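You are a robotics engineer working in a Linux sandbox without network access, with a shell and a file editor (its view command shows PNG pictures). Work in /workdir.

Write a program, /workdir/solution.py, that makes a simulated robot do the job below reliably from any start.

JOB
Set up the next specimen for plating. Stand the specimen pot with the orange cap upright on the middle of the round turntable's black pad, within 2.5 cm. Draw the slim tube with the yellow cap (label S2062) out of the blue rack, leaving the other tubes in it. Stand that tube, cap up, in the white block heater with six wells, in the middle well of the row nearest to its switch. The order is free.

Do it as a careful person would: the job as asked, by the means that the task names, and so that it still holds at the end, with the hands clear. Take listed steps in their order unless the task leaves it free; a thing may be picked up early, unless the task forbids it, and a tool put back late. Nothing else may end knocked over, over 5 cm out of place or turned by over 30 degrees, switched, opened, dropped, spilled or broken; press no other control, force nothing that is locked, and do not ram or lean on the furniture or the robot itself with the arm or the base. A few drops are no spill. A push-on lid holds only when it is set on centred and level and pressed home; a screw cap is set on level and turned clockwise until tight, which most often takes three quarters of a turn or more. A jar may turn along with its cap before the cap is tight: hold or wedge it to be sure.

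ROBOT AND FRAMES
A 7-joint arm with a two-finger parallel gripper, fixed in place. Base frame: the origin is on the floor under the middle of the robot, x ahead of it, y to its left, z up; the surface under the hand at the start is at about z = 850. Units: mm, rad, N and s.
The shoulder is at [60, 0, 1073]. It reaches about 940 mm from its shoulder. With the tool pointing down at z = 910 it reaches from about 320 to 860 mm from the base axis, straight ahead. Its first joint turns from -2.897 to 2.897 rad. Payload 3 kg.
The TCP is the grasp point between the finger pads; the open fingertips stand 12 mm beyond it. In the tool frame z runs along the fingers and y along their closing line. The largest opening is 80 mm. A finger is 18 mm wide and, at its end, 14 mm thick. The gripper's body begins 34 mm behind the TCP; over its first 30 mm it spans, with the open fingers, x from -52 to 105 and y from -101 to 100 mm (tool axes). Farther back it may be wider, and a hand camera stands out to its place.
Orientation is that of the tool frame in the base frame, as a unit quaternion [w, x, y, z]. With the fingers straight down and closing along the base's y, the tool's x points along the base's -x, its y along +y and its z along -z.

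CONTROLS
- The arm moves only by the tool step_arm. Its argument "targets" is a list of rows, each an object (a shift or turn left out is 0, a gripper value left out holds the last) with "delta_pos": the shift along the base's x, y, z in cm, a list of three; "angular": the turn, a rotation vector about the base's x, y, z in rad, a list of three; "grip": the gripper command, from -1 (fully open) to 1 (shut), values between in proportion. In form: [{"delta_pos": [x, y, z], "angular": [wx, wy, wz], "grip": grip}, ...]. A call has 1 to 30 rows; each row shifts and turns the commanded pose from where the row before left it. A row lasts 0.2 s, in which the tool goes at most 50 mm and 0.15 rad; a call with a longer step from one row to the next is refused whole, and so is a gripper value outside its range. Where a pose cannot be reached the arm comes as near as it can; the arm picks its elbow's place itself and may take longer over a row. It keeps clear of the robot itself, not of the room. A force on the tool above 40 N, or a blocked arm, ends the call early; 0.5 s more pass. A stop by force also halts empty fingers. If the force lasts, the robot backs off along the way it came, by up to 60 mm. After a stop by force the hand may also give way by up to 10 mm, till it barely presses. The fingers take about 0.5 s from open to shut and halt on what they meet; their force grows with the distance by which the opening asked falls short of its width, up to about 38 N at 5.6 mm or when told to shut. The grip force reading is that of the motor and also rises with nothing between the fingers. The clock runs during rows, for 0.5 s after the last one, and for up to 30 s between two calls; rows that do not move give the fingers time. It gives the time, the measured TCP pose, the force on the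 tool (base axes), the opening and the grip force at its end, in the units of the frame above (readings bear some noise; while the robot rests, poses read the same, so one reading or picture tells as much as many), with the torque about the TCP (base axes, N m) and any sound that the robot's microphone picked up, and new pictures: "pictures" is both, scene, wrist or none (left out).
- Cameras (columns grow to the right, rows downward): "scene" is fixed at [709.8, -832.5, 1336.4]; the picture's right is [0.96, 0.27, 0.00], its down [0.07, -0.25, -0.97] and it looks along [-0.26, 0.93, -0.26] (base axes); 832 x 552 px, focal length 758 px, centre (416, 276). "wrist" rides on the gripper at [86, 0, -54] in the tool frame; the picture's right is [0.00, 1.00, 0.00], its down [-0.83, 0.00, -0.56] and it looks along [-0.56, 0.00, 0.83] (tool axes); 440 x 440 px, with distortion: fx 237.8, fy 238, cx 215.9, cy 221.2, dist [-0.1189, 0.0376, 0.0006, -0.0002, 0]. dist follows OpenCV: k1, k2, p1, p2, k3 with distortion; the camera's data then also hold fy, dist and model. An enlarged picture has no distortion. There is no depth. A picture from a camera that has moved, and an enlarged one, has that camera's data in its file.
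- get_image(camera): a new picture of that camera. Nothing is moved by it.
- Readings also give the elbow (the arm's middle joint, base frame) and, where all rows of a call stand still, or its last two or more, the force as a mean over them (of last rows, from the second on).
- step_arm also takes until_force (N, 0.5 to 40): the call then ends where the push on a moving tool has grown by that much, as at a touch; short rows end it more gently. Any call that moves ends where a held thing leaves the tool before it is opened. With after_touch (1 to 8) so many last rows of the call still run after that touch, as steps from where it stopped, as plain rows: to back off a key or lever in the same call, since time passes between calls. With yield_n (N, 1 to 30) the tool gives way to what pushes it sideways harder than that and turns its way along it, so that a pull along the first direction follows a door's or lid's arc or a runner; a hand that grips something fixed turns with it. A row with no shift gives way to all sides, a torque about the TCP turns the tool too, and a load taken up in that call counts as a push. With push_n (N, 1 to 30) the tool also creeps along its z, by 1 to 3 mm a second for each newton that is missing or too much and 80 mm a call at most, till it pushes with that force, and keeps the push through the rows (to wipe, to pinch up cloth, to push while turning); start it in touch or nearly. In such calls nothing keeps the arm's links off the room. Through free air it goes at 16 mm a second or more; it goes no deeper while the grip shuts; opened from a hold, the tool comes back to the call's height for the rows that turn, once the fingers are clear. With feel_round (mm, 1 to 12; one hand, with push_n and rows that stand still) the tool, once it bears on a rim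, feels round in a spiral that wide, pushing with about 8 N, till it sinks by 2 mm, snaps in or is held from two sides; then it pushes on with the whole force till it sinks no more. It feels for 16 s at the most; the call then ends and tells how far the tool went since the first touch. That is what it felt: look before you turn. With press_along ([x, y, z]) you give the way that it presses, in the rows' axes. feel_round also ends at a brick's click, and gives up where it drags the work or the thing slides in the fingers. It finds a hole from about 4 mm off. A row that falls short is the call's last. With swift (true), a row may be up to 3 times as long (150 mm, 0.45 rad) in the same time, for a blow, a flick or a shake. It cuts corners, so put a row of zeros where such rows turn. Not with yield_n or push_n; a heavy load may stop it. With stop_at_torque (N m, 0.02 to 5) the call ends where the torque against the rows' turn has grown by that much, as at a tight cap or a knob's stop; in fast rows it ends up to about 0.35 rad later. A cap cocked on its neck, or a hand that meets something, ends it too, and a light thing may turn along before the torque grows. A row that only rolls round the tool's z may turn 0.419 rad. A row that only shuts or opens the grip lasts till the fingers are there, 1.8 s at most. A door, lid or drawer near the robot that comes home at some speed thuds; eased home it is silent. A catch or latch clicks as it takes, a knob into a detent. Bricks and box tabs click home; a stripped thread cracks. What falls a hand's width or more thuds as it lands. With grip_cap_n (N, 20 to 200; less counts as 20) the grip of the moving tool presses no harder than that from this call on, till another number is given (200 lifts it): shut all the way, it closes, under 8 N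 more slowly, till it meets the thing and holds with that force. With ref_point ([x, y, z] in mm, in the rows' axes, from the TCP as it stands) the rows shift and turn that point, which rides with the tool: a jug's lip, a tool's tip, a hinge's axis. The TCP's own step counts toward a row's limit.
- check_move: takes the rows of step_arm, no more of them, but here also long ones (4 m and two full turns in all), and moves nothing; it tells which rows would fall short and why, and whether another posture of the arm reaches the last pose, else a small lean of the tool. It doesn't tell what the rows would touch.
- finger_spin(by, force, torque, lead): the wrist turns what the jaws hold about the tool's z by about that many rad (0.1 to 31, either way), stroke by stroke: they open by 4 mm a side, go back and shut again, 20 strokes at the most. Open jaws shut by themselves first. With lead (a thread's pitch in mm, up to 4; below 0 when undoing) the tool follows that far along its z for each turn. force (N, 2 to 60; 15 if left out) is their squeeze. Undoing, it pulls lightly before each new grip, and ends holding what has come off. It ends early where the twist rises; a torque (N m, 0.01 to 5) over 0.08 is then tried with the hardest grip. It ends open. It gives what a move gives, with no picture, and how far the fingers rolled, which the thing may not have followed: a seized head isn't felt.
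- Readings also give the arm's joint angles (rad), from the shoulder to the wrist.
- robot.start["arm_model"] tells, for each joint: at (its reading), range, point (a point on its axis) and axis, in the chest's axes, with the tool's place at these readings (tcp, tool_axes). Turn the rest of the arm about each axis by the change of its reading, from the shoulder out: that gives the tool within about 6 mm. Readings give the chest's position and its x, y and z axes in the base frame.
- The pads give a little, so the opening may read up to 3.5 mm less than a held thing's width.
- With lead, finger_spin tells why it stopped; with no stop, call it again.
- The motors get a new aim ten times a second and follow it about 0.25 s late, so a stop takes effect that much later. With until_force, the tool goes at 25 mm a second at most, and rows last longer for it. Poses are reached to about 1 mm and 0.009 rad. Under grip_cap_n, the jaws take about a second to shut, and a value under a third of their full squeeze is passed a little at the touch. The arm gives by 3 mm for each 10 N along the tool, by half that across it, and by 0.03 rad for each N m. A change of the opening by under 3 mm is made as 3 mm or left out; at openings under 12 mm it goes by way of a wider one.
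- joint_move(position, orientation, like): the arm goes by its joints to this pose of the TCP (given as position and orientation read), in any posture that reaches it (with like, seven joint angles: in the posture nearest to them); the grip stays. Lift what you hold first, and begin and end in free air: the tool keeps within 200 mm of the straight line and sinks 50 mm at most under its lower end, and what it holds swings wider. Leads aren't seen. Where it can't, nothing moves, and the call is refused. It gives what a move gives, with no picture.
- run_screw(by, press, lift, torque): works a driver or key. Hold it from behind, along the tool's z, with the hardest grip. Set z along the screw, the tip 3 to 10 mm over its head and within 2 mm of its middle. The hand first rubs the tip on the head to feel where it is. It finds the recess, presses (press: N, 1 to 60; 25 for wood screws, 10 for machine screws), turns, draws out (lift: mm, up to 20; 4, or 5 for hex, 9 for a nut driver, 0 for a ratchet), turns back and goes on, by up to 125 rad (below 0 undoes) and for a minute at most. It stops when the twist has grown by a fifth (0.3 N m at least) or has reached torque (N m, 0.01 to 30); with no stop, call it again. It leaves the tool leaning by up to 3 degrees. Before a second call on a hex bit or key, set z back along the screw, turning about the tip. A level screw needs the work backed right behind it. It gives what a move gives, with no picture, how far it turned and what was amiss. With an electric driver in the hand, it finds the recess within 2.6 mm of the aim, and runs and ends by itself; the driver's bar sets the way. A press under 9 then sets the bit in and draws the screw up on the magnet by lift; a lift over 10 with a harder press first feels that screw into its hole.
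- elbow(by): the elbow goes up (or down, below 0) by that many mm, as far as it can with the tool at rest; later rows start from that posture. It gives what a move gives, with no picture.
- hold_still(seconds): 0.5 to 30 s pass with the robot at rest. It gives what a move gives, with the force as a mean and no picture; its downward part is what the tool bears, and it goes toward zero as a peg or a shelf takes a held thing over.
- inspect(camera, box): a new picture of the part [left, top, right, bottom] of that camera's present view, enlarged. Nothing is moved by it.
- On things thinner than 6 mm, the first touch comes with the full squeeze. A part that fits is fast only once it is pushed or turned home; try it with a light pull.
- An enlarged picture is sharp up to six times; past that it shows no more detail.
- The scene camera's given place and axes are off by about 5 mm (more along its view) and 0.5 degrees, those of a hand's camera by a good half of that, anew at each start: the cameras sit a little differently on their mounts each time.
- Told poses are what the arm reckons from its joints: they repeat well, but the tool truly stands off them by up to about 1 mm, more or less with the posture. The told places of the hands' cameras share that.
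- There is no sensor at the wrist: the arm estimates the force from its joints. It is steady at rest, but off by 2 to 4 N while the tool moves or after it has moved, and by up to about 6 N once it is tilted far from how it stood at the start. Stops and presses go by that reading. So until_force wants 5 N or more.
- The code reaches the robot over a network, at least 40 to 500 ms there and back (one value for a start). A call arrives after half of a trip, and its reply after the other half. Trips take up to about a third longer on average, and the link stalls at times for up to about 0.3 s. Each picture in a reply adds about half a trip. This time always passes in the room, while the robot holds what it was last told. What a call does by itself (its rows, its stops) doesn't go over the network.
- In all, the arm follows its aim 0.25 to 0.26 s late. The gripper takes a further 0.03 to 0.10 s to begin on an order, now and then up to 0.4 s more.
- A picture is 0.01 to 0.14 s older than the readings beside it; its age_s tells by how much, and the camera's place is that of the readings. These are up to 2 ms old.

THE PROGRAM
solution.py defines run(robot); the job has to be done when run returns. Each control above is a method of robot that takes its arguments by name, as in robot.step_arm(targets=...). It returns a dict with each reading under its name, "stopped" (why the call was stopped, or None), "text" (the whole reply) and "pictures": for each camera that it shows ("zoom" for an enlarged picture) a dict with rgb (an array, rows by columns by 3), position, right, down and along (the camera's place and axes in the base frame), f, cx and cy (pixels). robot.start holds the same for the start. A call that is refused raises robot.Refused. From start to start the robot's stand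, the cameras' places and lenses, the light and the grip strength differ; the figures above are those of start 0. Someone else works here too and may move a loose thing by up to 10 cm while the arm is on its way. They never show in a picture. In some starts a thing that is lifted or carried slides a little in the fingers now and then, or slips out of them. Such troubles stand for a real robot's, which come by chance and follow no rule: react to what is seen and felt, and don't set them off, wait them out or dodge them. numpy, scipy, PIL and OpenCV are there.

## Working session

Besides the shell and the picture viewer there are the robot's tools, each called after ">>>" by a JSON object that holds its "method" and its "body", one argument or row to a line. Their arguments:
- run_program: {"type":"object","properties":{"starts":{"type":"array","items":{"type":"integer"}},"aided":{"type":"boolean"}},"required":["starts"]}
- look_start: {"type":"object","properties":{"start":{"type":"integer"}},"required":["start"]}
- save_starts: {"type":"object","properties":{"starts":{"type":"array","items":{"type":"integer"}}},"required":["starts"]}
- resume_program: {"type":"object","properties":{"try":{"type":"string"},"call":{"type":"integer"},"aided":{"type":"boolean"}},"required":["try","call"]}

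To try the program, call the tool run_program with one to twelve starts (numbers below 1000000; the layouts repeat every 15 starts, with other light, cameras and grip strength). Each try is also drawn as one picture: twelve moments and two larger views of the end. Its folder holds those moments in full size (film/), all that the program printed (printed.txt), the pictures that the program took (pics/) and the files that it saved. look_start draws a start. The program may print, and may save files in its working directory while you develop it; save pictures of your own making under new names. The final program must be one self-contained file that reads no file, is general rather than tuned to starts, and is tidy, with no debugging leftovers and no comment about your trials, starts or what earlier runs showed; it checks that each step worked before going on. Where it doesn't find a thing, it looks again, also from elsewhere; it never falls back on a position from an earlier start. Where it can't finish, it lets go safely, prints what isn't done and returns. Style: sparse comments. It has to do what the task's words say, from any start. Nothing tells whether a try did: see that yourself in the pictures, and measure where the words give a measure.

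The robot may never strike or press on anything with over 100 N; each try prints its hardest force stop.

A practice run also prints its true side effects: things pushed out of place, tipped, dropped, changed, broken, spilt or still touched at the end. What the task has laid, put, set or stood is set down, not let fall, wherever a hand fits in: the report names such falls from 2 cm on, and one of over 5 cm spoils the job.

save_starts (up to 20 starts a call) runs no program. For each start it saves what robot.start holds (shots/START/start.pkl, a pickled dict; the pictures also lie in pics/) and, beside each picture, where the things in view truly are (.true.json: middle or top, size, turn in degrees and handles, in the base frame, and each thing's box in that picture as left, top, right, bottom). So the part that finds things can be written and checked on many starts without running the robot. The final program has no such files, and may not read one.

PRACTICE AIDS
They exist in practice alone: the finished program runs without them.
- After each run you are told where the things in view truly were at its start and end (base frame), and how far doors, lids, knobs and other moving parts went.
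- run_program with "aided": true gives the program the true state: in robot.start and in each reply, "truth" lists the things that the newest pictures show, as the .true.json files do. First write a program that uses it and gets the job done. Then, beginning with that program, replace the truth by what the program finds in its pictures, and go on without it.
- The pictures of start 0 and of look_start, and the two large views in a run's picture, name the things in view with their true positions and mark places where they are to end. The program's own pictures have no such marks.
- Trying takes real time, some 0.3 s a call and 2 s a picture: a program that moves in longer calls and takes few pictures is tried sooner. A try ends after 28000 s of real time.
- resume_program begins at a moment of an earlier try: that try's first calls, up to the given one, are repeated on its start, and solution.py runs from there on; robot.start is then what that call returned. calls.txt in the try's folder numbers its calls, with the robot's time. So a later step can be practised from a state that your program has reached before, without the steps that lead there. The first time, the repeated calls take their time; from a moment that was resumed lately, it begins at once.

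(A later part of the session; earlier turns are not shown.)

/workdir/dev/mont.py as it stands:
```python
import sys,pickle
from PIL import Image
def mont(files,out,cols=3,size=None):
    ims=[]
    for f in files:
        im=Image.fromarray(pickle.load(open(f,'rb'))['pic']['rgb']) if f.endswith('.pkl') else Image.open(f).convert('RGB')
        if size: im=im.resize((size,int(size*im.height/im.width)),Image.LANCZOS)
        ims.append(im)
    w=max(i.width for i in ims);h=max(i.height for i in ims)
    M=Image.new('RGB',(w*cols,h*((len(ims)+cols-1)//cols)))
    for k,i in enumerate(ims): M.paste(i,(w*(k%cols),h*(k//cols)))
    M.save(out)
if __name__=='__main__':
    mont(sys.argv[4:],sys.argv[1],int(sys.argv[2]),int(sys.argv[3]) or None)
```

>>> {"method": "run_program", "body": {
  "starts": [4001,4002,4003,4004,4005,4006,4007,4008,4009,4010,4011,4012]
}}

```text
start 4001: the program ran to its end; ended at 131 s after 87 calls; force stops 0; side effects: none; picture: runs/018_start4001/film.png
truly, at the start (base frame, mm): specimen pot middle [449.0, 237.0, 884.0], turned 135.0 degrees; turntable's pad top [693.0, 283.0, 882.0], turned 135.0 degrees; sample tube middle [364.0, 630.0, 903.0], turned -32.0 degrees; block heater's middle front well top [665.0, 594.0, 900.0], turned 135.0 degrees; pot cap middle [449.0, 237.0, 915.0], turned 135.0 degrees; pot cap middle [555.0, 131.0, 915.0], turned 135.0 degrees; specimen pot middle [555.0, 131.0, 884.0], turned 135.0 degrees; petri dish lid middle [594.0, 382.0, 861.0], turned -45.0 degrees; blood agar dish middle [594.0, 382.0, 857.0], turned -45.0 degrees; petri dish lid middle [509.0, 460.0, 861.0], turned -20.0 degrees; chocolate agar dish middle [509.0, 460.0, 857.0], turned -20.0 degrees; turntable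 disc middle [693.0, 283.0, 877.0], turned to 0.0 degrees (shut 0.0, open 360.0); plate turntable middle [693.0, 283.0, 860.0], turned -45.0 degrees; tube cap middle [415.0, 579.0, 948.0], turned -21.0 degrees; tube cap middle [364.0, 579.0, 948.0], turned -54.0 degrees; wire loop middle [784.0, 179.0, 960.0], turned 135.0 degrees
truly, at the end (base frame, mm): specimen pot middle [692.0, 283.0, 916.0], turned 131.0 degrees; turntable's pad top [693.0, 283.0, 882.0], turned 135.0 degrees; sample tube middle [665.0, 594.0, 949.0], turned 12.0 degrees; block heater's middle front well top [665.0, 594.0, 900.0], turned 135.0 degrees; pot cap middle [692.0, 283.0, 947.0], turned 131.0 degrees; wire loop middle [784.0, 179.0, 960.0], turned 135.0 degrees; turntable disc middle [693.0, 283.0, 877.0], turned to -0.1 degrees (shut 0.0, open 360.0); wire loop middle [816.0, 148.0, 960.0], turned 135.0 degrees; pot cap middle [555.0, 131.0, 915.0], turned 135.0 degrees; plate turntable middle [693.0, 283.0, 860.0], turned -45.0 degrees; steriliser switch middle [767.0, 385.0, 897.0], turned to 0.0 degrees (shut 0.0, open 90.0); petri dish lid middle [594.0, 382.0, 861.0], turned -45.0 degrees; specimen pot middle [555.0, 131.0, 884.0], turned 135.0 degrees; blood agar dish middle [594.0, 382.0, 857.0], turned -45.0 degrees; loop stand middle [795.0, 159.0, 872.0], turned -45.0 degrees; loop steriliser middle [813.0, 417.0, 936.0], turned -45.0 degrees
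truly, parts that move: turntable disc turns from 0 (shut) to 360 (open) degrees: 0 at the start, -0.1 to 0 on the way, -0.1 at the end; block heater switch turns from 0 (shut) to 90 (open) degrees: 0 at the start, 0 to 0 on the way, 0 at the end; mixer cup slides from 0 (shut) to 4 (open) mm: -0 at the start, -0 to -0 on the way, -0 at the end; steriliser switch turns from 0 (shut) to 90 (open) degrees: 0 at the start, 0 to 0 on the way, 0 at the end; vortex mixer switch turns from 0 (shut) to 90 (open) degrees: 0 at the start, 0 to 0 on the way, 0 at the end
Done.

start 4002: the program ran to its end; ended at 107 s after 89 calls; force stops 0; side effects: none; picture: runs/018_start4002/film.png
truly, at the start (base frame, mm): specimen pot middle [378.0, 166.0, 884.0], turned 135.0 degrees; turntable's pad top [622.0, 212.0, 882.0], turned 135.0 degrees; sample tube middle [293.0, 559.0, 903.0], turned -32.0 degrees; block heater's middle front well top [594.0, 523.0, 900.0], turned 135.0 degrees; tube cap middle [268.0, 534.0, 948.0], turned -65.0 degrees; tube cap middle [293.0, 508.0, 948.0], turned -54.0 degrees; tube cap middle [293.0, 559.0, 948.0], turned -32.0 degrees; tube cap middle [268.0, 585.0, 948.0], turned -43.0 degrees; tube cap middle [344.0, 508.0, 948.0], turned -21.0 degrees; sample tube middle [268.0, 534.0, 903.0], turned -65.0 degrees; sample tube middle [293.0, 508.0, 903.0], turned -54.0 degrees; sample tube middle [268.0, 585.0, 903.0], turned -43.0 degrees; sample tube middle [344.0, 508.0, 903.0], turned -21.0 degrees; blue tube rack middle [293.0, 534.0, 875.0], turned -45.0 degrees; white tube rack middle [159.0, 668.0, 875.0], turned -45.0 degrees; vortex mixer switch middle [386.0, 643.0, 901.0], turned to 0.0 degrees (shut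 0.0, open 90.0)
truly, at the end (base frame, mm): specimen pot middle [623.0, 212.0, 916.0], turned 128.0 degrees; turntable's pad top [622.0, 212.0, 882.0], turned 135.0 degrees; sample tube middle [594.0, 523.0, 949.0], turned 13.0 degrees; block heater's middle front well top [594.0, 523.0, 900.0], turned 135.0 degrees; pot cap middle [623.0, 212.0, 947.0], turned 128.0 degrees; wire loop middle [714.0, 108.0, 960.0], turned 135.0 degrees; turntable disc middle [622.0, 212.0, 877.0], turned to 0.2 degrees (shut 0.0, open 360.0); wire loop middle [745.0, 77.0, 960.0], turned 135.0 degrees; pot cap middle [484.0, 60.0, 915.0], turned 135.0 degrees; plate turntable middle [622.0, 212.0, 860.0], turned -45.0 degrees; steriliser switch middle [697.0, 315.0, 897.0], turned to 0.0 degrees (shut 0.0, open 90.0); petri dish lid middle [523.0, 311.0, 861.0], turned -45.0 degrees; specimen pot middle [484.0, 60.0, 884.0], turned 135.0 degrees; blood agar dish middle [523.0, 311.0, 857.0], turned -45.0 degrees; loop stand middle [725.0, 88.0, 872.0], turned -45.0 degrees; loop steriliser middle [742.0, 346.0, 936.0], turned -45.0 degrees
truly, parts that move: vortex mixer switch turns from 0 (shut) to 90 (open) degrees: 0 at the start, 0 to 0 on the way, 0 at the end; block heater switch turns from 0 (shut) to 90 (open) degrees: 0 at the start, 0 to 0 on the way, 0 at the end; mixer cup slides from 0 (shut) to 4 (open) mm: -0 at the start, -0 to -0 on the way, -0 at the end; steriliser switch turns from 0 (shut) to 90 (open) degrees: 0 at the start, 0 to 0 on the way, 0 at the end; turntable disc turns from 0 (shut) to 360 (open) degrees: 0 at the start, 0 to 0.2 on the way, 0.2 at the end
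Done.

start 4003: the program ran to its end; ended at 115 s after 91 calls; force stops 0; side effects: none; picture: runs/018_start4003/film.png
truly, at the start (base frame, mm): specimen pot middle [484.0, 131.0, 884.0], turned 135.0 degrees; turntable's pad top [728.0, 177.0, 882.0], turned 135.0 degrees; sample tube middle [400.0, 524.0, 903.0], turned -32.0 degrees; block heater's middle front well top [700.0, 488.0, 900.0], turned 135.0 degrees; tube cap middle [374.0, 499.0, 948.0], turned -65.0 degrees; tube cap middle [400.0, 473.0, 948.0], turned -54.0 degrees; tube cap middle [374.0, 549.0, 948.0], turned -43.0 degrees; tube cap middle [400.0, 524.0, 948.0], turned -32.0 degrees; sample tube middle [374.0, 499.0, 903.0], turned -65.0 degrees; sample tube middle [400.0, 473.0, 903.0], turned -54.0 degrees; sample tube middle [374.0, 549.0, 903.0], turned -43.0 degrees; tube cap middle [450.0, 473.0, 948.0], turned -21.0 degrees; white tube rack middle [265.0, 633.0, 875.0], turned -45.0 degrees; blue tube rack middle [400.0, 499.0, 875.0], turned -45.0 degrees; sample tube middle [450.0, 473.0, 903.0], turned -21.0 degrees
truly, at the end (base frame, mm): specimen pot middle [728.0, 179.0, 916.0], turned 130.0 degrees; turntable's pad top [728.0, 177.0, 882.0], turned 135.0 degrees; sample tube middle [700.0, 488.0, 949.0], turned 6.0 degrees; block heater's middle front well top [700.0, 488.0, 900.0], turned 135.0 degrees; pot cap middle [728.0, 179.0, 947.0], turned 130.0 degrees; wire loop middle [820.0, 73.0, 960.0], turned 135.0 degrees; turntable disc middle [728.0, 177.0, 877.0], turned to -0.1 degrees (shut 0.0, open 360.0); wire loop middle [851.0, 42.0, 960.0], turned 135.0 degrees; pot cap middle [590.0, 25.0, 915.0], turned 135.0 degrees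; plate turntable middle [728.0, 177.0, 860.0], turned -45.0 degrees; steriliser switch middle [803.0, 279.0, 897.0], turned to 0.0 degrees (shut 0.0, open 90.0); petri dish lid middle [629.0, 276.0, 861.0], turned -45.0 degrees; specimen pot middle [590.0, 25.0, 884.0], turned 135.0 degrees; blood agar dish middle [629.0, 276.0, 857.0], turned -45.0 degrees; loop stand middle [831.0, 53.0, 872.0], turned -45.0 degrees; loop steriliser middle [849.0, 311.0, 936.0], turned -45.0 degrees
truly, parts that move: vortex mixer switch turns from 0 (shut) to 90 (open) degrees: 0 at the start, 0 to 0 on the way, 0 at the end; block heater switch turns from 0 (shut) to 90 (open) degrees: 0 at the start, 0 to 0 on the way, 0 at the end; mixer cup slides from 0 (shut) to 4 (open) mm: -0 at the start, -0 to -0 on the way, -0 at the end; steriliser switch turns from 0 (shut) to 90 (open) degrees: 0 at the start, 0 to 0 on the way, 0 at the end; turntable disc turns from 0 (shut) to 360 (open) degrees: 0 at the start, -0.1 to 0 on the way, -0.1 at the end
Done.

start 4004: the program ran to its end; ended at 112 s after 89 calls; force stops 0; side effects: none; picture: runs/018_start4004/film.png
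truly, at the start (base frame, mm): specimen pot middle [414.0, 131.0, 884.0], turned 135.0 degrees; turntable's pad top [658.0, 177.0, 882.0], turned 135.0 degrees; sample tube middle [329.0, 524.0, 903.0], turned -32.0 degrees; block heater's middle front well top [629.0, 488.0, 900.0], turned 135.0 degrees; pot cap middle [414.0, 131.0, 915.0], turned 135.0 degrees; petri dish lid middle [559.0, 276.0, 861.0], turned -45.0 degrees; pot cap middle [520.0, 25.0, 915.0], turned 135.0 degrees; blood agar dish middle [559.0, 276.0, 857.0], turned -45.0 degrees; petri dish lid middle [474.0, 354.0, 861.0], turned -20.0 degrees; turntable disc middle [658.0, 177.0, 877.0], turned to 0.0 degrees (shut 0.0, open 360.0); chocolate agar dish middle [474.0, 354.0, 857.0], turned -20.0 degrees; tube cap middle [380.0, 473.0, 948.0], turned -21.0 degrees; plate turntable middle [658.0, 177.0, 860.0], turned -45.0 degrees; specimen pot middle [520.0, 25.0, 884.0], turned 135.0 degrees; block heater switch middle [556.0, 465.0, 911.0], turned to 0.0 degrees (shut 0.0, open 90.0); steriliser switch middle [732.0, 279.0, 897.0], turned to 0.0 degrees (shut 0.0, open 90.0)
truly, at the end (base frame, mm): specimen pot middle [657.0, 176.0, 916.0], turned 131.0 degrees; turntable's pad top [658.0, 177.0, 882.0], turned 135.0 degrees; sample tube middle [629.0, 488.0, 949.0], turned 10.0 degrees; block heater's middle front well top [629.0, 488.0, 900.0], turned 135.0 degrees; pot cap middle [657.0, 176.0, 947.0], turned 131.0 degrees; wire loop middle [749.0, 73.0, 960.0], turned 135.0 degrees; turntable disc middle [658.0, 177.0, 877.0], turned to 0.4 degrees (shut 0.0, open 360.0); wire loop middle [780.0, 42.0, 960.0], turned 135.0 degrees; pot cap middle [520.0, 25.0, 915.0], turned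 135.0 degrees; plate turntable middle [658.0, 177.0, 860.0], turned -45.0 degrees; steriliser switch middle [732.0, 279.0, 897.0], turned to 0.0 degrees (shut 0.0, open 90.0); petri dish lid middle [559.0, 276.0, 861.0], turned -45.0 degrees; specimen pot middle [520.0, 25.0, 884.0], turned 135.0 degrees; blood agar dish middle [559.0, 276.0, 857.0], turned -45.0 degrees; loop stand middle [760.0, 53.0, 872.0], turned -45.0 degrees; loop steriliser middle [778.0, 311.0, 936.0], turned -45.0 degrees
truly, parts that move: turntable disc turns from 0 (shut) to 360 (open) degrees: 0 at the start, 0 to 0.4 on the way, 0.4 at the end; block heater switch turns from 0 (shut) to 90 (open) degrees: 0 at the start, 0 to 0 on the way, 0 at the end; steriliser switch turns from 0 (shut) to 90 (open) degrees: 0 at the start, 0 to 0 on the way, 0 at the end; mixer cup slides from 0 (shut) to 4 (open) mm: -0 at the start, -0 to -0 on the way, -0 at the end; vortex mixer switch turns from 0 (shut) to 90 (open) degrees: 0 at the start, 0 to 0 on the way, 0 at the end
Done.

start 4005: the program ran to its end; ended at 97 s after 87 calls; force stops 0; side effects: none; picture: runs/018_start4005/film.png
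truly, at the start (base frame, mm): specimen pot middle [414.0, 131.0, 884.0], turned 135.0 degrees; turntable's pad top [658.0, 177.0, 882.0], turned 135.0 degrees; sample tube middle [329.0, 524.0, 903.0], turned -32.0 degrees; block heater's middle front well top [629.0, 488.0, 900.0], turned 135.0 degrees; tube cap middle [329.0, 473.0, 948.0], turned -54.0 degrees; tube cap middle [303.0, 499.0, 948.0], turned -65.0 degrees; tube cap middle [380.0, 473.0, 948.0], turned -21.0 degrees; tube cap middle [329.0, 524.0, 948.0], turned -32.0 degrees; tube cap middle [303.0, 549.0, 948.0], turned -43.0 degrees; sample tube middle [329.0, 473.0, 903.0], turned -54.0 degrees; sample tube middle [303.0, 499.0, 903.0], turned -65.0 degrees; sample tube middle [380.0, 473.0, 903.0], turned -21.0 degrees; sample tube middle [303.0, 549.0, 903.0], turned -43.0 degrees; blue tube rack middle [329.0, 499.0, 875.0], turned -45.0 degrees; petri dish lid middle [474.0, 354.0, 861.0], turned -20.0 degrees; chocolate agar dish middle [474.0, 354.0, 857.0], turned -20.0 degrees
truly, at the end (base frame, mm): specimen pot middle [658.0, 176.0, 916.0], turned 131.0 degrees; turntable's pad top [658.0, 177.0, 882.0], turned 134.0 degrees; sample tube middle [629.0, 488.0, 949.0], turned 10.0 degrees; block heater's middle front well top [629.0, 488.0, 900.0], turned 135.0 degrees; pot cap middle [658.0, 176.0, 947.0], turned 131.0 degrees; wire loop middle [749.0, 73.0, 960.0], turned 135.0 degrees; turntable disc middle [658.0, 177.0, 877.0], turned to -0.6 degrees (shut 0.0, open 360.0); wire loop middle [780.0, 42.0, 960.0], turned 135.0 degrees; pot cap middle [520.0, 25.0, 915.0], turned 135.0 degrees; plate turntable middle [658.0, 177.0, 860.0], turned -45.0 degrees; steriliser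 switch middle [732.0, 279.0, 897.0], turned to 0.0 degrees (shut 0.0, open 90.0); petri dish lid middle [559.0, 276.0, 861.0], turned -45.0 degrees; specimen pot middle [520.0, 25.0, 884.0], turned 135.0 degrees; blood agar dish middle [559.0, 276.0, 857.0], turned -45.0 degrees; loop stand middle [760.0, 53.0, 872.0], turned -45.0 degrees; loop steriliser middle [778.0, 311.0, 936.0], turned -45.0 degrees
truly, parts that move: block heater switch turns from 0 (shut) to 90 (open) degrees: 0 at the start, 0 to 0 on the way, 0 at the end; mixer cup slides from 0 (shut) to 4 (open) mm: -0 at the start, -0 to -0 on the way, -0 at the end; vortex mixer switch turns from 0 (shut) to 90 (open) degrees: 0 at the start, 0 to 0 on the way, 0 at the end; steriliser switch turns from 0 (shut) to 90 (open) degrees: 0 at the start, 0 to 0 on the way, 0 at the end; turntable disc turns from 0 (shut) to 360 (open) degrees: 0 at the start, -0.6 to 0 on the way, -0.6 at the end
Done.

start 4006: the program ran to its end; ended at 484 s after 301 calls; force stops 0; side effects: none; picture: runs/018_start4006/film.png
truly, at the start (base frame, mm): specimen pot middle [484.0, 272.0, 884.0], turned 135.0 degrees; turntable's pad top [728.0, 318.0, 882.0], turned 135.0 degrees; sample tube middle [400.0, 665.0, 903.0], turned -32.0 degrees; block heater's middle front well top [700.0, 629.0, 900.0], turned 135.0 degrees; tube cap middle [374.0, 640.0, 948.0], turned -65.0 degrees; tube cap middle [400.0, 614.0, 948.0], turned -54.0 degrees; sample tube middle [374.0, 640.0, 903.0], turned -65.0 degrees; tube cap middle [374.0, 691.0, 948.0], turned -43.0 degrees; tube cap middle [400.0, 665.0, 948.0], turned -32.0 degrees; sample tube middle [400.0, 614.0, 903.0], turned -54.0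 degrees; tube cap middle [450.0, 614.0, 948.0], turned -21.0 degrees; sample tube middle [374.0, 691.0, 903.0], turned -43.0 degrees
truly, at the end (base frame, mm): specimen pot middle [484.0, 272.0, 884.0], turned 135.0 degrees; turntable's pad top [728.0, 318.0, 882.0], turned 135.0 degrees; sample tube middle [400.0, 665.0, 903.0], turned -32.0 degrees; block heater's middle front well top [700.0, 629.0, 900.0], turned 135.0 degrees; pot cap middle [590.0, 166.0, 915.0], turned 135.0 degrees; specimen pot middle [590.0, 166.0, 884.0], turned 135.0 degrees
truly, parts that move: block heater switch turns from 0 (shut) to 90 (open) degrees: 0 at the start, 0 to 0 on the way, 0 at the end; mixer cup slides from 0 (shut) to 4 (open) mm: -0 at the start, -0 to -0 on the way, -0 at the end; vortex mixer switch turns from 0 (shut) to 90 (open) degrees: 0 at the start, 0 to 0 on the way, 0 at the end; steriliser switch turns from 0 (shut) to 90 (open) degrees: 0 at the start, 0 to 0 on the way, 0 at the end; turntable disc turns from 0 (shut) to 360 (open) degrees: 0 at the start, 0 to 0 on the way, 0 at the end
the tube in the heater: the tube was not found
the pot on the turntable: the pad was not found
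the tube in the heater: the tube was not found
the pot on the turntable: the pad was not found
the tube in the heater: the tube was not found
the pot on the turntable: the pad was not found
the tube in the heater: the tube was not found
the pot on the turntable: the pad was not found
the tube in the heater: the tube was not found
the pot on the turntable: the pad was not found
the tube in the heater: the tube was not found
the pot on the turntable: the pad was not found
Not done: the tube in the heater, the pot on the turntable

start 4007: the program ran to its end; ended at 115 s after 89 calls; force stops 0; side effects: none; picture: runs/018_start4007/film.png
truly, at the start (base frame, mm): specimen pot middle [520.0, 237.0, 884.0], turned 135.0 degrees; turntable's pad top [764.0, 283.0, 882.0], turned 135.0 degrees; sample tube middle [435.0, 630.0, 903.0], turned -32.0 degrees; block heater's middle front well top [735.0, 594.0, 900.0], turned 135.0 degrees; tube cap middle [409.0, 605.0, 948.0], turned -65.0 degrees; tube cap middle [435.0, 579.0, 948.0], turned -54.0 degrees; tube cap middle [409.0, 655.0, 948.0], turned -43.0 degrees
truly, at the end (base frame, mm): specimen pot middle [764.0, 282.0, 916.0], turned 130.0 degrees; turntable's pad top [764.0, 283.0, 882.0], turned 135.0 degrees; sample tube middle [736.0, 594.0, 949.0], turned 10.0 degrees; block heater's middle front well top [735.0, 594.0, 900.0], turned 135.0 degrees; pot cap middle [764.0, 282.0, 947.0], turned 130.0 degrees; wire loop middle [855.0, 179.0, 960.0], turned 135.0 degrees; turntable disc middle [764.0, 283.0, 877.0], turned to -0.2 degrees (shut 0.0, open 360.0); wire loop middle [886.0, 148.0, 960.0], turned 135.0 degrees; pot cap middle [626.0, 131.0, 915.0], turned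 135.0 degrees; plate turntable middle [764.0, 283.0, 860.0], turned -45.0 degrees; steriliser switch middle [838.0, 385.0, 897.0], turned to 0.0 degrees (shut 0.0, open 90.0); petri dish lid middle [665.0, 382.0, 861.0], turned -45.0 degrees; specimen pot middle [626.0, 131.0, 884.0], turned 135.0 degrees; blood agar dish middle [665.0, 382.0, 857.0], turned -45.0 degrees; loop stand middle [866.0, 159.0, 872.0], turned -45.0 degrees; loop steriliser middle [884.0, 417.0, 936.0], turned -45.0 degrees
truly, parts that move: block heater switch turns from 0 (shut) to 90 (open) degrees: 0 at the start, 0 to 0 on the way, 0 at the end; mixer cup slides from 0 (shut) to 4 (open) mm: -0 at the start, -0 to -0 on the way, -0 at the end; vortex mixer switch turns from 0 (shut) to 90 (open) degrees: 0 at the start, 0 to 0 on the way, 0 at the end; steriliser switch turns from 0 (shut) to 90 (open) degrees: 0 at the start, 0 to 0 on the way, 0 at the end; turntable disc turns from 0 (shut) to 360 (open) degrees: 0 at the start, -0.2 to 0 on the way, -0.2 at the end
Done.

start 4008: the program ran to its end; ended at 118 s after 87 calls; force stops 0; side effects: none; picture: runs/018_start4008/film.png
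truly, at the start (base frame, mm): specimen pot middle [449.0, 166.0, 884.0], turned 135.0 degrees; turntable's pad top [693.0, 212.0, 882.0], turned 135.0 degrees; sample tube middle [364.0, 559.0, 903.0], turned -32.0 degrees; block heater's middle front well top [665.0, 523.0, 900.0], turned 135.0 degrees; pot cap middle [449.0, 166.0, 915.0], turned 135.0 degrees; pot cap middle [555.0, 60.0, 915.0], turned 135.0 degrees; specimen pot middle [555.0, 60.0, 884.0], turned 135.0 degrees; tube cap middle [364.0, 508.0, 948.0], turned -54.0 degrees; tube cap middle [415.0, 508.0, 948.0], turned -21.0 degrees; petri dish lid middle [509.0, 389.0, 861.0], turned -20.0 degrees; tube cap middle [339.0, 534.0, 948.0], turned -65.0 degrees; chocolate agar dish middle [509.0, 389.0, 857.0], turned -20.0 degrees; petri dish lid middle [594.0, 311.0, 861.0], turned -45.0 degrees; sample tube middle [364.0, 508.0, 903.0], turned -54.0 degrees; blood agar dish middle [594.0, 311.0, 857.0], turned -45.0 degrees; sample tube middle [415.0, 508.0, 903.0], turned -21.0 degrees
truly, at the end (base frame, mm): specimen pot middle [694.0, 212.0, 916.0], turned 130.0 degrees; turntable's pad top [693.0, 212.0, 882.0], turned 135.0 degrees; sample tube middle [665.0, 524.0, 949.0], turned 10.0 degrees; block heater's middle front well top [665.0, 523.0, 900.0], turned 135.0 degrees; pot cap middle [694.0, 212.0, 947.0], turned 130.0 degrees; wire loop middle [784.0, 108.0, 960.0], turned 135.0 degrees; turntable disc middle [693.0, 212.0, 877.0], turned to 0.0 degrees (shut 0.0, open 360.0); wire loop middle [816.0, 77.0, 960.0], turned 135.0 degrees; pot cap middle [555.0, 60.0, 915.0], turned 135.0 degrees; plate turntable middle [693.0, 212.0, 860.0], turned -45.0 degrees; steriliser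 switch middle [767.0, 315.0, 897.0], turned to 0.0 degrees (shut 0.0, open 90.0); petri dish lid middle [594.0, 311.0, 861.0], turned -45.0 degrees; specimen pot middle [555.0, 60.0, 884.0], turned 135.0 degrees; blood agar dish middle [594.0, 311.0, 857.0], turned -45.0 degrees; loop stand middle [795.0, 88.0, 872.0], turned -45.0 degrees; loop steriliser middle [813.0, 346.0, 936.0], turned -45.0 degrees
truly, parts that move: block heater switch turns from 0 (shut) to 90 (open) degrees: 0 at the start, 0 to 0 on the way, 0 at the end; mixer cup slides from 0 (shut) to 4 (open) mm: -0 at the start, -0 to -0 on the way, -0 at the end; vortex mixer switch turns from 0 (shut) to 90 (open) degrees: 0 at the start, 0 to 0 on the way, 0 at the end; steriliser switch turns from 0 (shut) to 90 (open) degrees: 0 at the start, 0 to 0 on the way, 0 at the end; turntable disc turns from 0 (shut) to 360 (open) degrees: 0 at the start, 0 to 0.1 on the way, 0 at the end
Done.

start 4009: the program ran to its end; ended at 101 s after 89 calls; force stops 0; side effects: none; picture: runs/018_start4009/film.png
truly, at the start (base frame, mm): specimen pot middle [449.0, 237.0, 884.0], turned 135.0 degrees; turntable's pad top [693.0, 283.0, 882.0], turned 135.0 degrees; sample tube middle [364.0, 630.0, 903.0], turned -32.0 degrees; block heater's middle front well top [665.0, 594.0, 900.0], turned 135.0 degrees; pot cap middle [449.0, 237.0, 915.0], turned 135.0 degrees; pot cap middle [555.0, 131.0, 915.0], turned 135.0 degrees; specimen pot middle [555.0, 131.0, 884.0], turned 135.0 degrees; turntable disc middle [693.0, 283.0, 877.0], turned to 0.0 degrees (shut 0.0, open 360.0); petri dish lid middle [594.0, 382.0, 861.0], turned -45.0 degrees; wire loop middle [784.0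, 179.0, 960.0], turned 135.0 degrees; blood agar dish middle [594.0, 382.0, 857.0], turned -45.0 degrees; plate turntable middle [693.0, 283.0, 860.0], turned -45.0 degrees; petri dish lid middle [509.0, 460.0, 861.0], turned -20.0 degrees; wire loop middle [816.0, 148.0, 960.0], turned 135.0 degrees; chocolate agar dish middle [509.0, 460.0, 857.0], turned -20.0 degrees; loop stand middle [795.0, 159.0, 872.0], turned -45.0 degrees
truly, at the end (base frame, mm): specimen pot middle [695.0, 284.0, 916.0], turned 131.0 degrees; turntable's pad top [693.0, 283.0, 882.0], turned 135.0 degrees; sample tube middle [665.0, 594.0, 949.0], turned 13.0 degrees; block heater's middle front well top [665.0, 594.0, 900.0], turned 135.0 degrees; pot cap middle [695.0, 284.0, 947.0], turned 131.0 degrees; wire loop middle [784.0, 179.0, 960.0], turned 135.0 degrees; turntable disc middle [693.0, 283.0, 877.0], turned to 0.0 degrees (shut 0.0, open 360.0); wire loop middle [816.0, 148.0, 960.0], turned 135.0 degrees; pot cap middle [555.0, 131.0, 915.0], turned 135.0 degrees; plate turntable middle [693.0, 283.0, 860.0], turned -45.0 degrees; steriliser switch middle [767.0, 385.0, 897.0], turned to 0.0 degrees (shut 0.0, open 90.0); petri dish lid middle [594.0, 382.0, 861.0], turned -45.0 degrees; specimen pot middle [555.0, 131.0, 884.0], turned 135.0 degrees; blood agar dish middle [594.0, 382.0, 857.0], turned -45.0 degrees; loop stand middle [795.0, 159.0, 872.0], turned -45.0 degrees; loop steriliser middle [813.0, 417.0, 936.0], turned -45.0 degrees
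truly, parts that move: turntable disc turns from 0 (shut) to 360 (open) degrees: 0 at the start, 0 to 0 on the way, 0 at the end; steriliser switch turns from 0 (shut) to 90 (open) degrees: 0 at the start, 0 to 0 on the way, 0 at the end; block heater switch turns from 0 (shut) to 90 (open) degrees: 0 at the start, 0 to 0 on the way, 0 at the end; mixer cup slides from 0 (shut) to 4 (open) mm: -0 at the start, -0 to -0 on the way, -0 at the end; vortex mixer switch turns from 0 (shut) to 90 (open) degrees: 0 at the start, 0 to 0 on the way, 0 at the end
Done.

start 4010: the program ran to its end; ended at 101 s after 87 calls; force stops 0; side effects: none; picture: runs/018_start4010/film.png
truly, at the start (base frame, mm): specimen pot middle [378.0, 166.0, 884.0], turned 135.0 degrees; turntable's pad top [622.0, 212.0, 882.0], turned 135.0 degrees; sample tube middle [293.0, 559.0, 903.0], turned -32.0 degrees; block heater's middle front well top [594.0, 523.0, 900.0], turned 135.0 degrees; tube cap middle [344.0, 508.0, 948.0], turned -21.0 degrees; tube cap middle [293.0, 508.0, 948.0], turned -54.0 degrees; tube cap middle [268.0, 534.0, 948.0], turned -65.0 degrees; tube cap middle [293.0, 559.0, 948.0], turned -32.0 degrees; sample tube middle [344.0, 508.0, 903.0], turned -21.0 degrees; sample tube middle [293.0, 508.0, 903.0], turned -54.0 degrees; pot cap middle [378.0, 166.0, 915.0], turned 135.0 degrees; petri dish lid middle [438.0, 389.0, 861.0], turned -20.0 degrees; sample tube middle [268.0, 534.0, 903.0], turned -65.0 degrees; tube cap middle [268.0, 585.0, 948.0], turned -43.0 degrees; chocolate agar dish middle [438.0, 389.0, 857.0], turned -20.0 degrees; blue tube rack middle [293.0, 534.0, 875.0], turned -45.0 degrees
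truly, at the end (base frame, mm): specimen pot middle [622.0, 212.0, 916.0], turned 128.0 degrees; turntable's pad top [622.0, 212.0, 882.0], turned 134.0 degrees; sample tube middle [594.0, 523.0, 949.0], turned 13.0 degrees; block heater's middle front well top [594.0, 523.0, 900.0], turned 135.0 degrees; pot cap middle [622.0, 212.0, 947.0], turned 128.0 degrees; wire loop middle [714.0, 108.0, 960.0], turned 135.0 degrees; turntable disc middle [622.0, 212.0, 877.0], turned to -1.4 degrees (shut 0.0, open 360.0); wire loop middle [745.0, 77.0, 960.0], turned 135.0 degrees; pot cap middle [484.0, 60.0, 915.0], turned 135.0 degrees; plate turntable middle [622.0, 212.0, 860.0], turned -45.0 degrees; steriliser switch middle [697.0, 315.0, 897.0], turned to 0.0 degrees (shut 0.0, open 90.0); petri dish lid middle [523.0, 311.0, 861.0], turned -45.0 degrees; specimen pot middle [484.0, 60.0, 884.0], turned 135.0 degrees; blood agar dish middle [523.0, 311.0, 857.0], turned -45.0 degrees; loop stand middle [725.0, 88.0, 872.0], turned -45.0 degrees; loop steriliser middle [742.0, 346.0, 936.0], turned -45.0 degrees
truly, parts that move: block heater switch turns from 0 (shut) to 90 (open) degrees: 0 at the start, 0 to 0 on the way, 0 at the end; mixer cup slides from 0 (shut) to 4 (open) mm: -0 at the start, -0 to -0 on the way, -0 at the end; steriliser switch turns from 0 (shut) to 90 (open) degrees: 0 at the start, 0 to 0 on the way, 0 at the end; vortex mixer switch turns from 0 (shut) to 90 (open) degrees: 0 at the start, 0 to 0 on the way, 0 at the end; turntable disc turns from 0 (shut) to 360 (open) degrees: 0 at the start, -1.4 to 0 on the way, -1.4 at the end
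Done.

start 4011: the program ran to its end; ended at 97 s after 89 calls; force stops 0; side effects: none; picture: runs/018_start4011/film.png
truly, at the start (base frame, mm): specimen pot middle [484.0, 131.0, 884.0], turned 135.0 degrees; turntable's pad top [728.0, 177.0, 882.0], turned 135.0 degrees; sample tube middle [400.0, 524.0, 903.0], turned -32.0 degrees; block heater's middle front well top [700.0, 488.0, 900.0], turned 135.0 degrees; tube cap middle [400.0, 473.0, 948.0], turned -54.0 degrees; tube cap middle [374.0, 499.0, 948.0], turned -65.0 degrees; tube cap middle [450.0, 473.0, 948.0], turned -21.0 degrees; tube cap middle [400.0, 524.0, 948.0], turned -32.0 degrees; tube cap middle [374.0, 549.0, 948.0], turned -43.0 degrees; sample tube middle [400.0, 473.0, 903.0], turned -54.0 degrees; sample tube middle [374.0, 499.0, 903.0], turned -65.0 degrees; sample tube middle [450.0, 473.0, 903.0], turned -21.0 degrees; sample tube middle [374.0, 549.0, 903.0], turned -43.0 degrees; blue tube rack middle [400.0, 499.0, 875.0], turned -45.0 degrees; petri dish lid middle [544.0, 354.0, 861.0], turned -20.0 degrees; chocolate agar dish middle [544.0, 354.0, 857.0], turned -20.0 degrees
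truly, at the end (base frame, mm): specimen pot middle [730.0, 175.0, 916.0], turned 125.0 degrees; turntable's pad top [728.0, 177.0, 882.0], turned 135.0 degrees; sample tube middle [701.0, 488.0, 949.0], turned 6.0 degrees; block heater's middle front well top [700.0, 488.0, 900.0], turned 135.0 degrees; pot cap middle [730.0, 175.0, 947.0], turned 125.0 degrees; wire loop middle [820.0, 73.0, 960.0], turned 135.0 degrees; turntable disc middle [728.0, 177.0, 877.0], turned to 0.2 degrees (shut 0.0, open 360.0); wire loop middle [851.0, 42.0, 960.0], turned 135.0 degrees; pot cap middle [590.0, 25.0, 915.0], turned 135.0 degrees; plate turntable middle [728.0, 177.0, 860.0], turned -45.0 degrees; steriliser switch middle [803.0, 279.0, 897.0], turned to 0.0 degrees (shut 0.0, open 90.0); petri dish lid middle [629.0, 276.0, 861.0], turned -45.0 degrees; specimen pot middle [590.0, 25.0, 884.0], turned 135.0 degrees; blood agar dish middle [629.0, 276.0, 857.0], turned -45.0 degrees; loop stand middle [831.0, 53.0, 872.0], turned -45.0 degrees; loop steriliser middle [849.0, 311.0, 936.0], turned -45.0 degrees
truly, parts that move: block heater switch turns from 0 (shut) to 90 (open) degrees: 0 at the start, 0 to 0 on the way, 0 at the end; mixer cup slides from 0 (shut) to 4 (open) mm: -0 at the start, -0 to -0 on the way, -0 at the end; vortex mixer switch turns from 0 (shut) to 90 (open) degrees: 0 at the start, 0 to 0 on the way, 0 at the end; steriliser switch turns from 0 (shut) to 90 (open) degrees: 0 at the start, 0 to 0 on the way, 0 at the end; turntable disc turns from 0 (shut) to 360 (open) degrees: 0 at the start, 0 to 0.3 on the way, 0.2 at the end
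Done.

start 4012: the program ran to its end; ended at 101 s after 93 calls; force stops 0; side effects: none; picture: runs/018_start4012/film.png
truly, at the start (base frame, mm): specimen pot middle [414.0, 131.0, 884.0], turned 135.0 degrees; turntable's pad top [658.0, 177.0, 882.0], turned 135.0 degrees; sample tube middle [329.0, 524.0, 903.0], turned -32.0 degrees; block heater's middle front well top [629.0, 488.0, 900.0], turned 135.0 degrees; pot cap middle [414.0, 131.0, 915.0], turned 135.0 degrees; petri dish lid middle [559.0, 276.0, 861.0], turned -45.0 degrees; blood agar dish middle [559.0, 276.0, 857.0], turned -45.0 degrees; petri dish lid middle [474.0, 354.0, 861.0], turned -20.0 degrees; chocolate agar dish middle [474.0, 354.0, 857.0], turned -20.0 degrees; turntable disc middle [658.0, 177.0, 877.0], turned to 0.0 degrees (shut 0.0, open 360.0); pot cap middle [520.0, 25.0, 915.0], turned 135.0 degrees; block heater switch middle [556.0, 465.0, 911.0], turned to 0.0 degrees (shut 0.0, open 90.0); tube cap middle [380.0, 473.0, 948.0], turned -21.0 degrees; plate turntable middle [658.0, 177.0, 860.0], turned -45.0 degrees; steriliser switch middle [732.0, 279.0, 897.0], turned to 0.0 degrees (shut 0.0, open 90.0); specimen pot middle [520.0, 25.0, 884.0], turned 135.0 degrees
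truly, at the end (base frame, mm): specimen pot middle [657.0, 177.0, 916.0], turned 131.0 degrees; turntable's pad top [658.0, 177.0, 882.0], turned 135.0 degrees; sample tube middle [630.0, 488.0, 949.0], turned 10.0 degrees; block heater's middle front well top [629.0, 488.0, 900.0], turned 135.0 degrees; pot cap middle [657.0, 177.0, 947.0], turned 131.0 degrees; wire loop middle [749.0, 73.0, 960.0], turned 135.0 degrees; turntable disc middle [658.0, 177.0, 877.0], turned to -0.2 degrees (shut 0.0, open 360.0); wire loop middle [780.0, 42.0, 960.0], turned 135.0 degrees; pot cap middle [520.0, 25.0, 915.0], turned 135.0 degrees; plate turntable middle [658.0, 177.0, 860.0], turned -45.0 degrees; steriliser switch middle [732.0, 279.0, 897.0], turned to 0.0 degrees (shut 0.0, open 90.0); petri dish lid middle [559.0, 276.0, 861.0], turned -45.0 degrees; specimen pot middle [520.0, 25.0, 884.0], turned 135.0 degrees; blood agar dish middle [559.0, 276.0, 857.0], turned -45.0 degrees; loop stand middle [760.0, 53.0, 872.0], turned -45.0 degrees; loop steriliser middle [778.0, 311.0, 936.0], turned -45.0 degrees
truly, parts that move: turntable disc turns from 0 (shut) to 360 (open) degrees: 0 at the start, -0.2 to 0 on the way, -0.2 at the end; block heater switch turns from 0 (shut) to 90 (open) degrees: 0 at the start, 0 to 0 on the way, 0 at the end; steriliser switch turns from 0 (shut) to 90 (open) degrees: 0 at the start, 0 to 0 on the way, 0 at the end; mixer cup slides from 0 (shut) to 4 (open) mm: -0 at the start, -0 to -0 on the way, -0 at the end; vortex mixer switch turns from 0 (shut) to 90 (open) degrees: 0 at the start, 0 to 0 on the way, 0 at the end
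Done.
```

```bash
cd /workdir && head -40 runs/018_start4006/calls.txt | cut -c1-100 | tr '\n' ';'; ls runs/018_start4006/pics/*.png | wc -l; python3 dev/mont.py v/a.png 4 360 $(ls runs/018_start4006/pics/*wrist.png runs/018_start4006/pics/*zoom.png | sort | head -12)
```

```text
1 6.9 s joint_move;2 7.1 s inspect;3 7.7 s get_image;4 8.7 s joint_move;5 8.9 s get_image;6 12.8 s joint_move;7 13.0 s get_image;8 19.1 s joint_move;9 19.3 s get_image;10 20.8 s inspect;11 21.2 s inspect;12 21.6 s check_move;13 25.5 s joint_move;14 25.7 s get_image;15 28.4 s joint_move;16 28.6 s get_image;17 32.0 s joint_move;18 32.3 s get_image;19 36.0 s joint_move;20 36.2 s get_image;21 38.2 s joint_move;22 38.6 s get_image;23 41.0 s joint_move;24 41.2 s get_image;25 44.9 s joint_move;26 45.1 s get_image;27 47.5 s joint_move;28 47.7 s get_image;29 51.1 s joint_move;30 51.3 s get_image;31 55.2 s joint_move;32 55.5 s get_image;33 60.0 s joint_move;34 60.3 s get_image;35 63.1 s joint_move;36 63.3 s get_image;37 65.5 s joint_move;38 65.7 s get_image;39 68.6 s joint_move;40 68.9 s get_image;156
```

View /workdir/v/a.png

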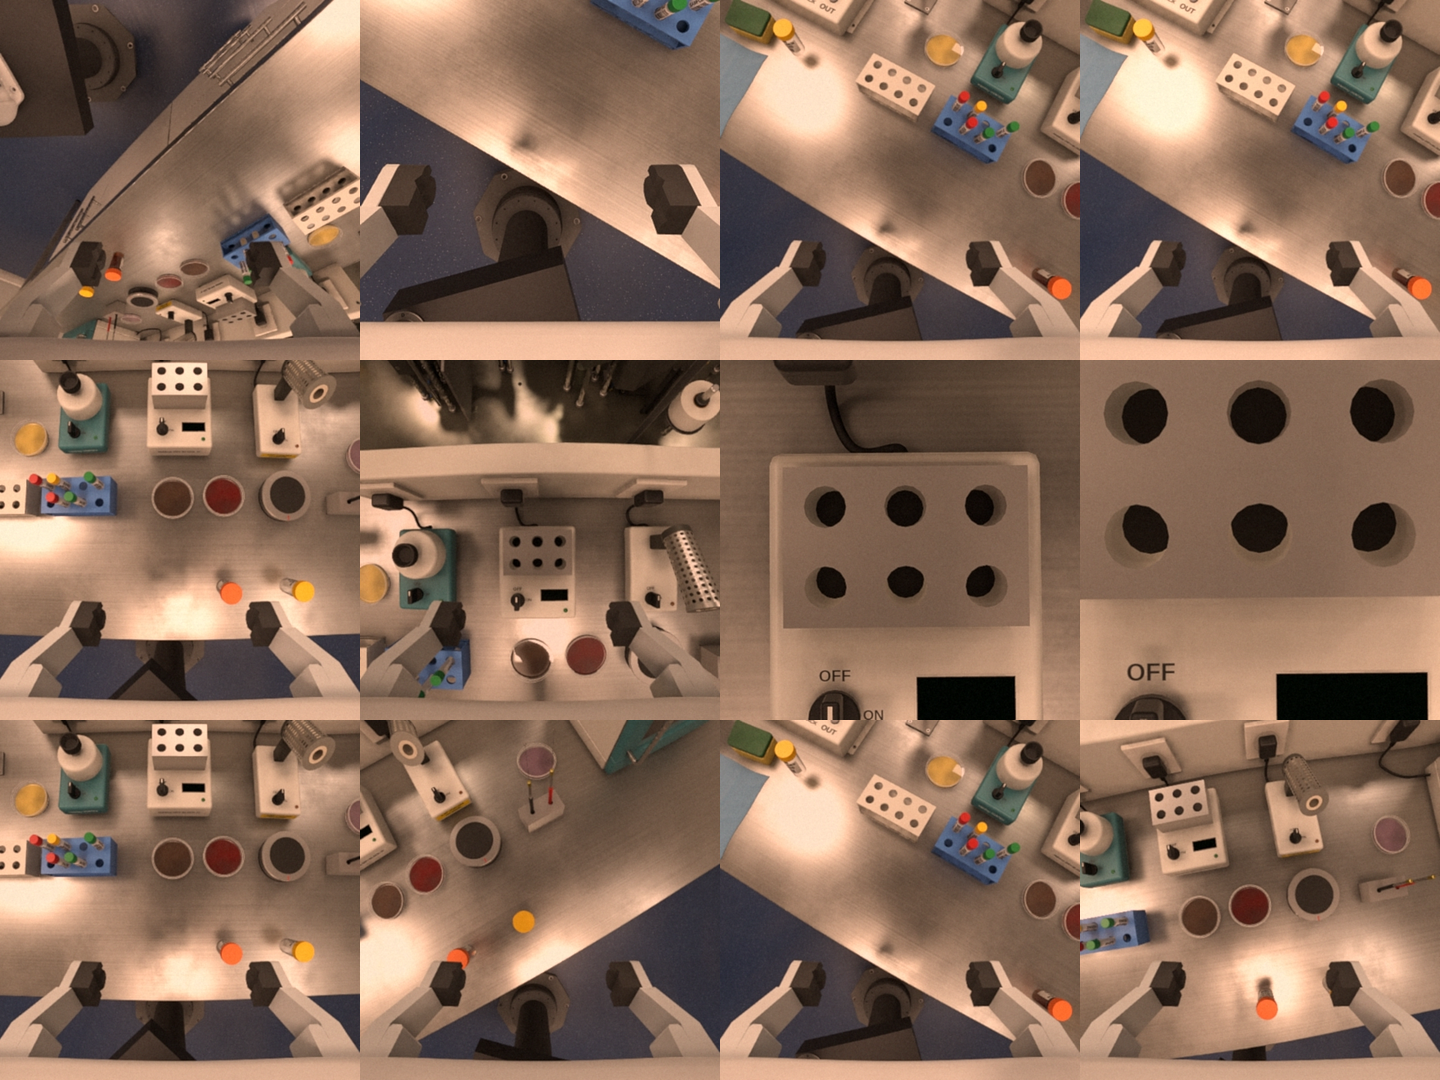

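>>> {"method": "save_starts", "body": {
  "starts": [4006,5000,5001,5002,5003,5004,5005,5006,5007,5008,5009,5010,5011,5012,5013,5014,5015,5016,5017,5018]
}}

```text
shots/4006: start.pkl, pics/000_scene.true.json, pics/000_wrist.true.json
shots/5000: start.pkl, pics/000_scene.true.json, pics/000_wrist.true.json
shots/5001: start.pkl, pics/000_scene.true.json, pics/000_wrist.true.json
shots/5002: start.pkl, pics/000_scene.true.json, pics/000_wrist.true.json
shots/5003: start.pkl, pics/000_scene.true.json, pics/000_wrist.true.json
shots/5004: start.pkl, pics/000_scene.true.json, pics/000_wrist.true.json
shots/5005: start.pkl, pics/000_scene.true.json, pics/000_wrist.true.json
shots/5006: start.pkl, pics/000_scene.true.json, pics/000_wrist.true.json
shots/5007: start.pkl, pics/000_scene.true.json, pics/000_wrist.true.json
shots/5008: start.pkl, pics/000_scene.true.json, pics/000_wrist.true.json
shots/5009: start.pkl, pics/000_scene.true.json, pics/000_wrist.true.json
shots/5010: start.pkl, pics/000_scene.true.json, pics/000_wrist.true.json
shots/5011: start.pkl, pics/000_scene.true.json, pics/000_wrist.true.json
shots/5012: start.pkl, pics/000_scene.true.json, pics/000_wrist.true.json
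shots/5013: start.pkl, pics/000_scene.true.json, pics/000_wrist.true.json
shots/5014: start.pkl, pics/000_scene.true.json, pics/000_wrist.true.json
shots/5015: start.pkl, pics/000_scene.true.json, pics/000_wrist.true.json
shots/5016: start.pkl, pics/000_scene.true.json, pics/000_wrist.true.json
shots/5017: start.pkl, pics/000_scene.true.json, pics/000_wrist.true.json
shots/5018: start.pkl, pics/000_scene.true.json, pics/000_wrist.true.json
```

>>> {"method": "save_starts", "body": {
  "starts": [5019,5020,5021,5022,5023,5024,5025,5026,5027,5028,5029,5030,5031,5032,5033,5034,5035,5036,5037,5038]
}}

```text
shots/5019: start.pkl, pics/000_scene.true.json, pics/000_wrist.true.json
shots/5020: start.pkl, pics/000_scene.true.json, pics/000_wrist.true.json
shots/5021: start.pkl, pics/000_scene.true.json, pics/000_wrist.true.json
shots/5022: start.pkl, pics/000_scene.true.json, pics/000_wrist.true.json
shots/5023: start.pkl, pics/000_scene.true.json, pics/000_wrist.true.json
shots/5024: start.pkl, pics/000_scene.true.json, pics/000_wrist.true.json
shots/5025: start.pkl, pics/000_scene.true.json, pics/000_wrist.true.json
shots/5026: start.pkl, pics/000_scene.true.json, pics/000_wrist.true.json
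shots/5027: start.pkl, pics/000_scene.true.json, pics/000_wrist.true.json
shots/5028: start.pkl, pics/000_scene.true.json, pics/000_wrist.true.json
shots/5029: start.pkl, pics/000_scene.true.json, pics/000_wrist.true.json
shots/5030: start.pkl, pics/000_scene.true.json, pics/000_wrist.true.json
shots/5031: start.pkl, pics/000_scene.true.json, pics/000_wrist.true.json
shots/5032: start.pkl, pics/000_scene.true.json, pics/000_wrist.true.json
shots/5033: start.pkl, pics/000_scene.true.json, pics/000_wrist.true.json
shots/5034: start.pkl, pics/000_scene.true.json, pics/000_wrist.true.json
shots/5035: start.pkl, pics/000_scene.true.json, pics/000_wrist.true.json
shots/5036: start.pkl, pics/000_scene.true.json, pics/000_wrist.true.json
shots/5037: start.pkl, pics/000_scene.true.json, pics/000_wrist.true.json
shots/5038: start.pkl, pics/000_scene.true.json, pics/000_wrist.true.json
```

>>> {"method": "save_starts", "body": {
  "starts": [5039,5040,5041,5042,5043,5044,5045,5046,5047,5048,5049,5050,5051,5052,5053,5054,5055,5056,5057,5058]
}}

```text
shots/5039: start.pkl, pics/000_scene.true.json, pics/000_wrist.true.json
shots/5040: start.pkl, pics/000_scene.true.json, pics/000_wrist.true.json
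shots/5041: start.pkl, pics/000_scene.true.json, pics/000_wrist.true.json
shots/5042: start.pkl, pics/000_scene.true.json, pics/000_wrist.true.json
shots/5043: start.pkl, pics/000_scene.true.json, pics/000_wrist.true.json
shots/5044: start.pkl, pics/000_scene.true.json, pics/000_wrist.true.json
shots/5045: start.pkl, pics/000_scene.true.json, pics/000_wrist.true.json
shots/5046: start.pkl, pics/000_scene.true.json, pics/000_wrist.true.json
shots/5047: start.pkl, pics/000_scene.true.json, pics/000_wrist.true.json
shots/5048: start.pkl, pics/000_scene.true.json, pics/000_wrist.true.json
shots/5049: start.pkl, pics/000_scene.true.json, pics/000_wrist.true.json
shots/5050: start.pkl, pics/000_scene.true.json, pics/000_wrist.true.json
shots/5051: start.pkl, pics/000_scene.true.json, pics/000_wrist.true.json
shots/5052: start.pkl, pics/000_scene.true.json, pics/000_wrist.true.json
shots/5053: start.pkl, pics/000_scene.true.json, pics/000_wrist.true.json
shots/5054: start.pkl, pics/000_scene.true.json, pics/000_wrist.true.json
shots/5055: start.pkl, pics/000_scene.true.json, pics/000_wrist.true.json
shots/5056: start.pkl, pics/000_scene.true.json, pics/000_wrist.true.json
shots/5057: start.pkl, pics/000_scene.true.json, pics/000_wrist.true.json
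shots/5058: start.pkl, pics/000_scene.true.json, pics/000_wrist.true.json
```

>>> {"method": "save_starts", "body": {
  "starts": [5059,5060,5061,5062,5063,5064,5065,5066,5067,5068,5069,5070,5071,5072,5073,5074,5075,5076,5077,5078]
}}

```text
shots/5059: start.pkl, pics/000_scene.true.json, pics/000_wrist.true.json
shots/5060: start.pkl, pics/000_scene.true.json, pics/000_wrist.true.json
shots/5061: start.pkl, pics/000_scene.true.json, pics/000_wrist.true.json
shots/5062: start.pkl, pics/000_scene.true.json, pics/000_wrist.true.json
shots/5063: start.pkl, pics/000_scene.true.json, pics/000_wrist.true.json
shots/5064: start.pkl, pics/000_scene.true.json, pics/000_wrist.true.json
shots/5065: start.pkl, pics/000_scene.true.json, pics/000_wrist.true.json
shots/5066: start.pkl, pics/000_scene.true.json, pics/000_wrist.true.json
shots/5067: start.pkl, pics/000_scene.true.json, pics/000_wrist.true.json
shots/5068: start.pkl, pics/000_scene.true.json, pics/000_wrist.true.json
shots/5069: start.pkl, pics/000_scene.true.json, pics/000_wrist.true.json
shots/5070: start.pkl, pics/000_scene.true.json, pics/000_wrist.true.json
shots/5071: start.pkl, pics/000_scene.true.json, pics/000_wrist.true.json
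shots/5072: start.pkl, pics/000_scene.true.json, pics/000_wrist.true.json
shots/5073: start.pkl, pics/000_scene.true.json, pics/000_wrist.true.json
shots/5074: start.pkl, pics/000_scene.true.json, pics/000_wrist.true.json
shots/5075: start.pkl, pics/000_scene.true.json, pics/000_wrist.true.json
shots/5076: start.pkl, pics/000_scene.true.json, pics/000_wrist.true.json
shots/5077: start.pkl, pics/000_scene.true.json, pics/000_wrist.true.json
shots/5078: start.pkl, pics/000_scene.true.json, pics/000_wrist.true.json
```

>>> {"method": "save_starts", "body": {
  "starts": [5079,5080,5081,5082,5083,5084,5085,5086,5087,5088,5089,5090,5091,5092,5093,5094,5095,5096,5097,5098]
}}

```text
shots/5079: start.pkl, pics/000_scene.true.json, pics/000_wrist.true.json
shots/5080: start.pkl, pics/000_scene.true.json, pics/000_wrist.true.json
shots/5081: start.pkl, pics/000_scene.true.json, pics/000_wrist.true.json
shots/5082: start.pkl, pics/000_scene.true.json, pics/000_wrist.true.json
shots/5083: start.pkl, pics/000_scene.true.json, pics/000_wrist.true.json
shots/5084: start.pkl, pics/000_scene.true.json, pics/000_wrist.true.json
shots/5085: start.pkl, pics/000_scene.true.json, pics/000_wrist.true.json
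shots/5086: start.pkl, pics/000_scene.true.json, pics/000_wrist.true.json
shots/5087: start.pkl, pics/000_scene.true.json, pics/000_wrist.true.json
shots/5088: start.pkl, pics/000_scene.true.json, pics/000_wrist.true.json
shots/5089: start.pkl, pics/000_scene.true.json, pics/000_wrist.true.json
shots/5090: start.pkl, pics/000_scene.true.json, pics/000_wrist.true.json
shots/5091: start.pkl, pics/000_scene.true.json, pics/000_wrist.true.json
shots/5092: start.pkl, pics/000_scene.true.json, pics/000_wrist.true.json
shots/5093: start.pkl, pics/000_scene.true.json, pics/000_wrist.true.json
shots/5094: start.pkl, pics/000_scene.true.json, pics/000_wrist.true.json
shots/5095: start.pkl, pics/000_scene.true.json, pics/000_wrist.true.json
shots/5096: start.pkl, pics/000_scene.true.json, pics/000_wrist.true.json
shots/5097: start.pkl, pics/000_scene.true.json, pics/000_wrist.true.json
shots/5098: start.pkl, pics/000_scene.true.json, pics/000_wrist.true.json
```

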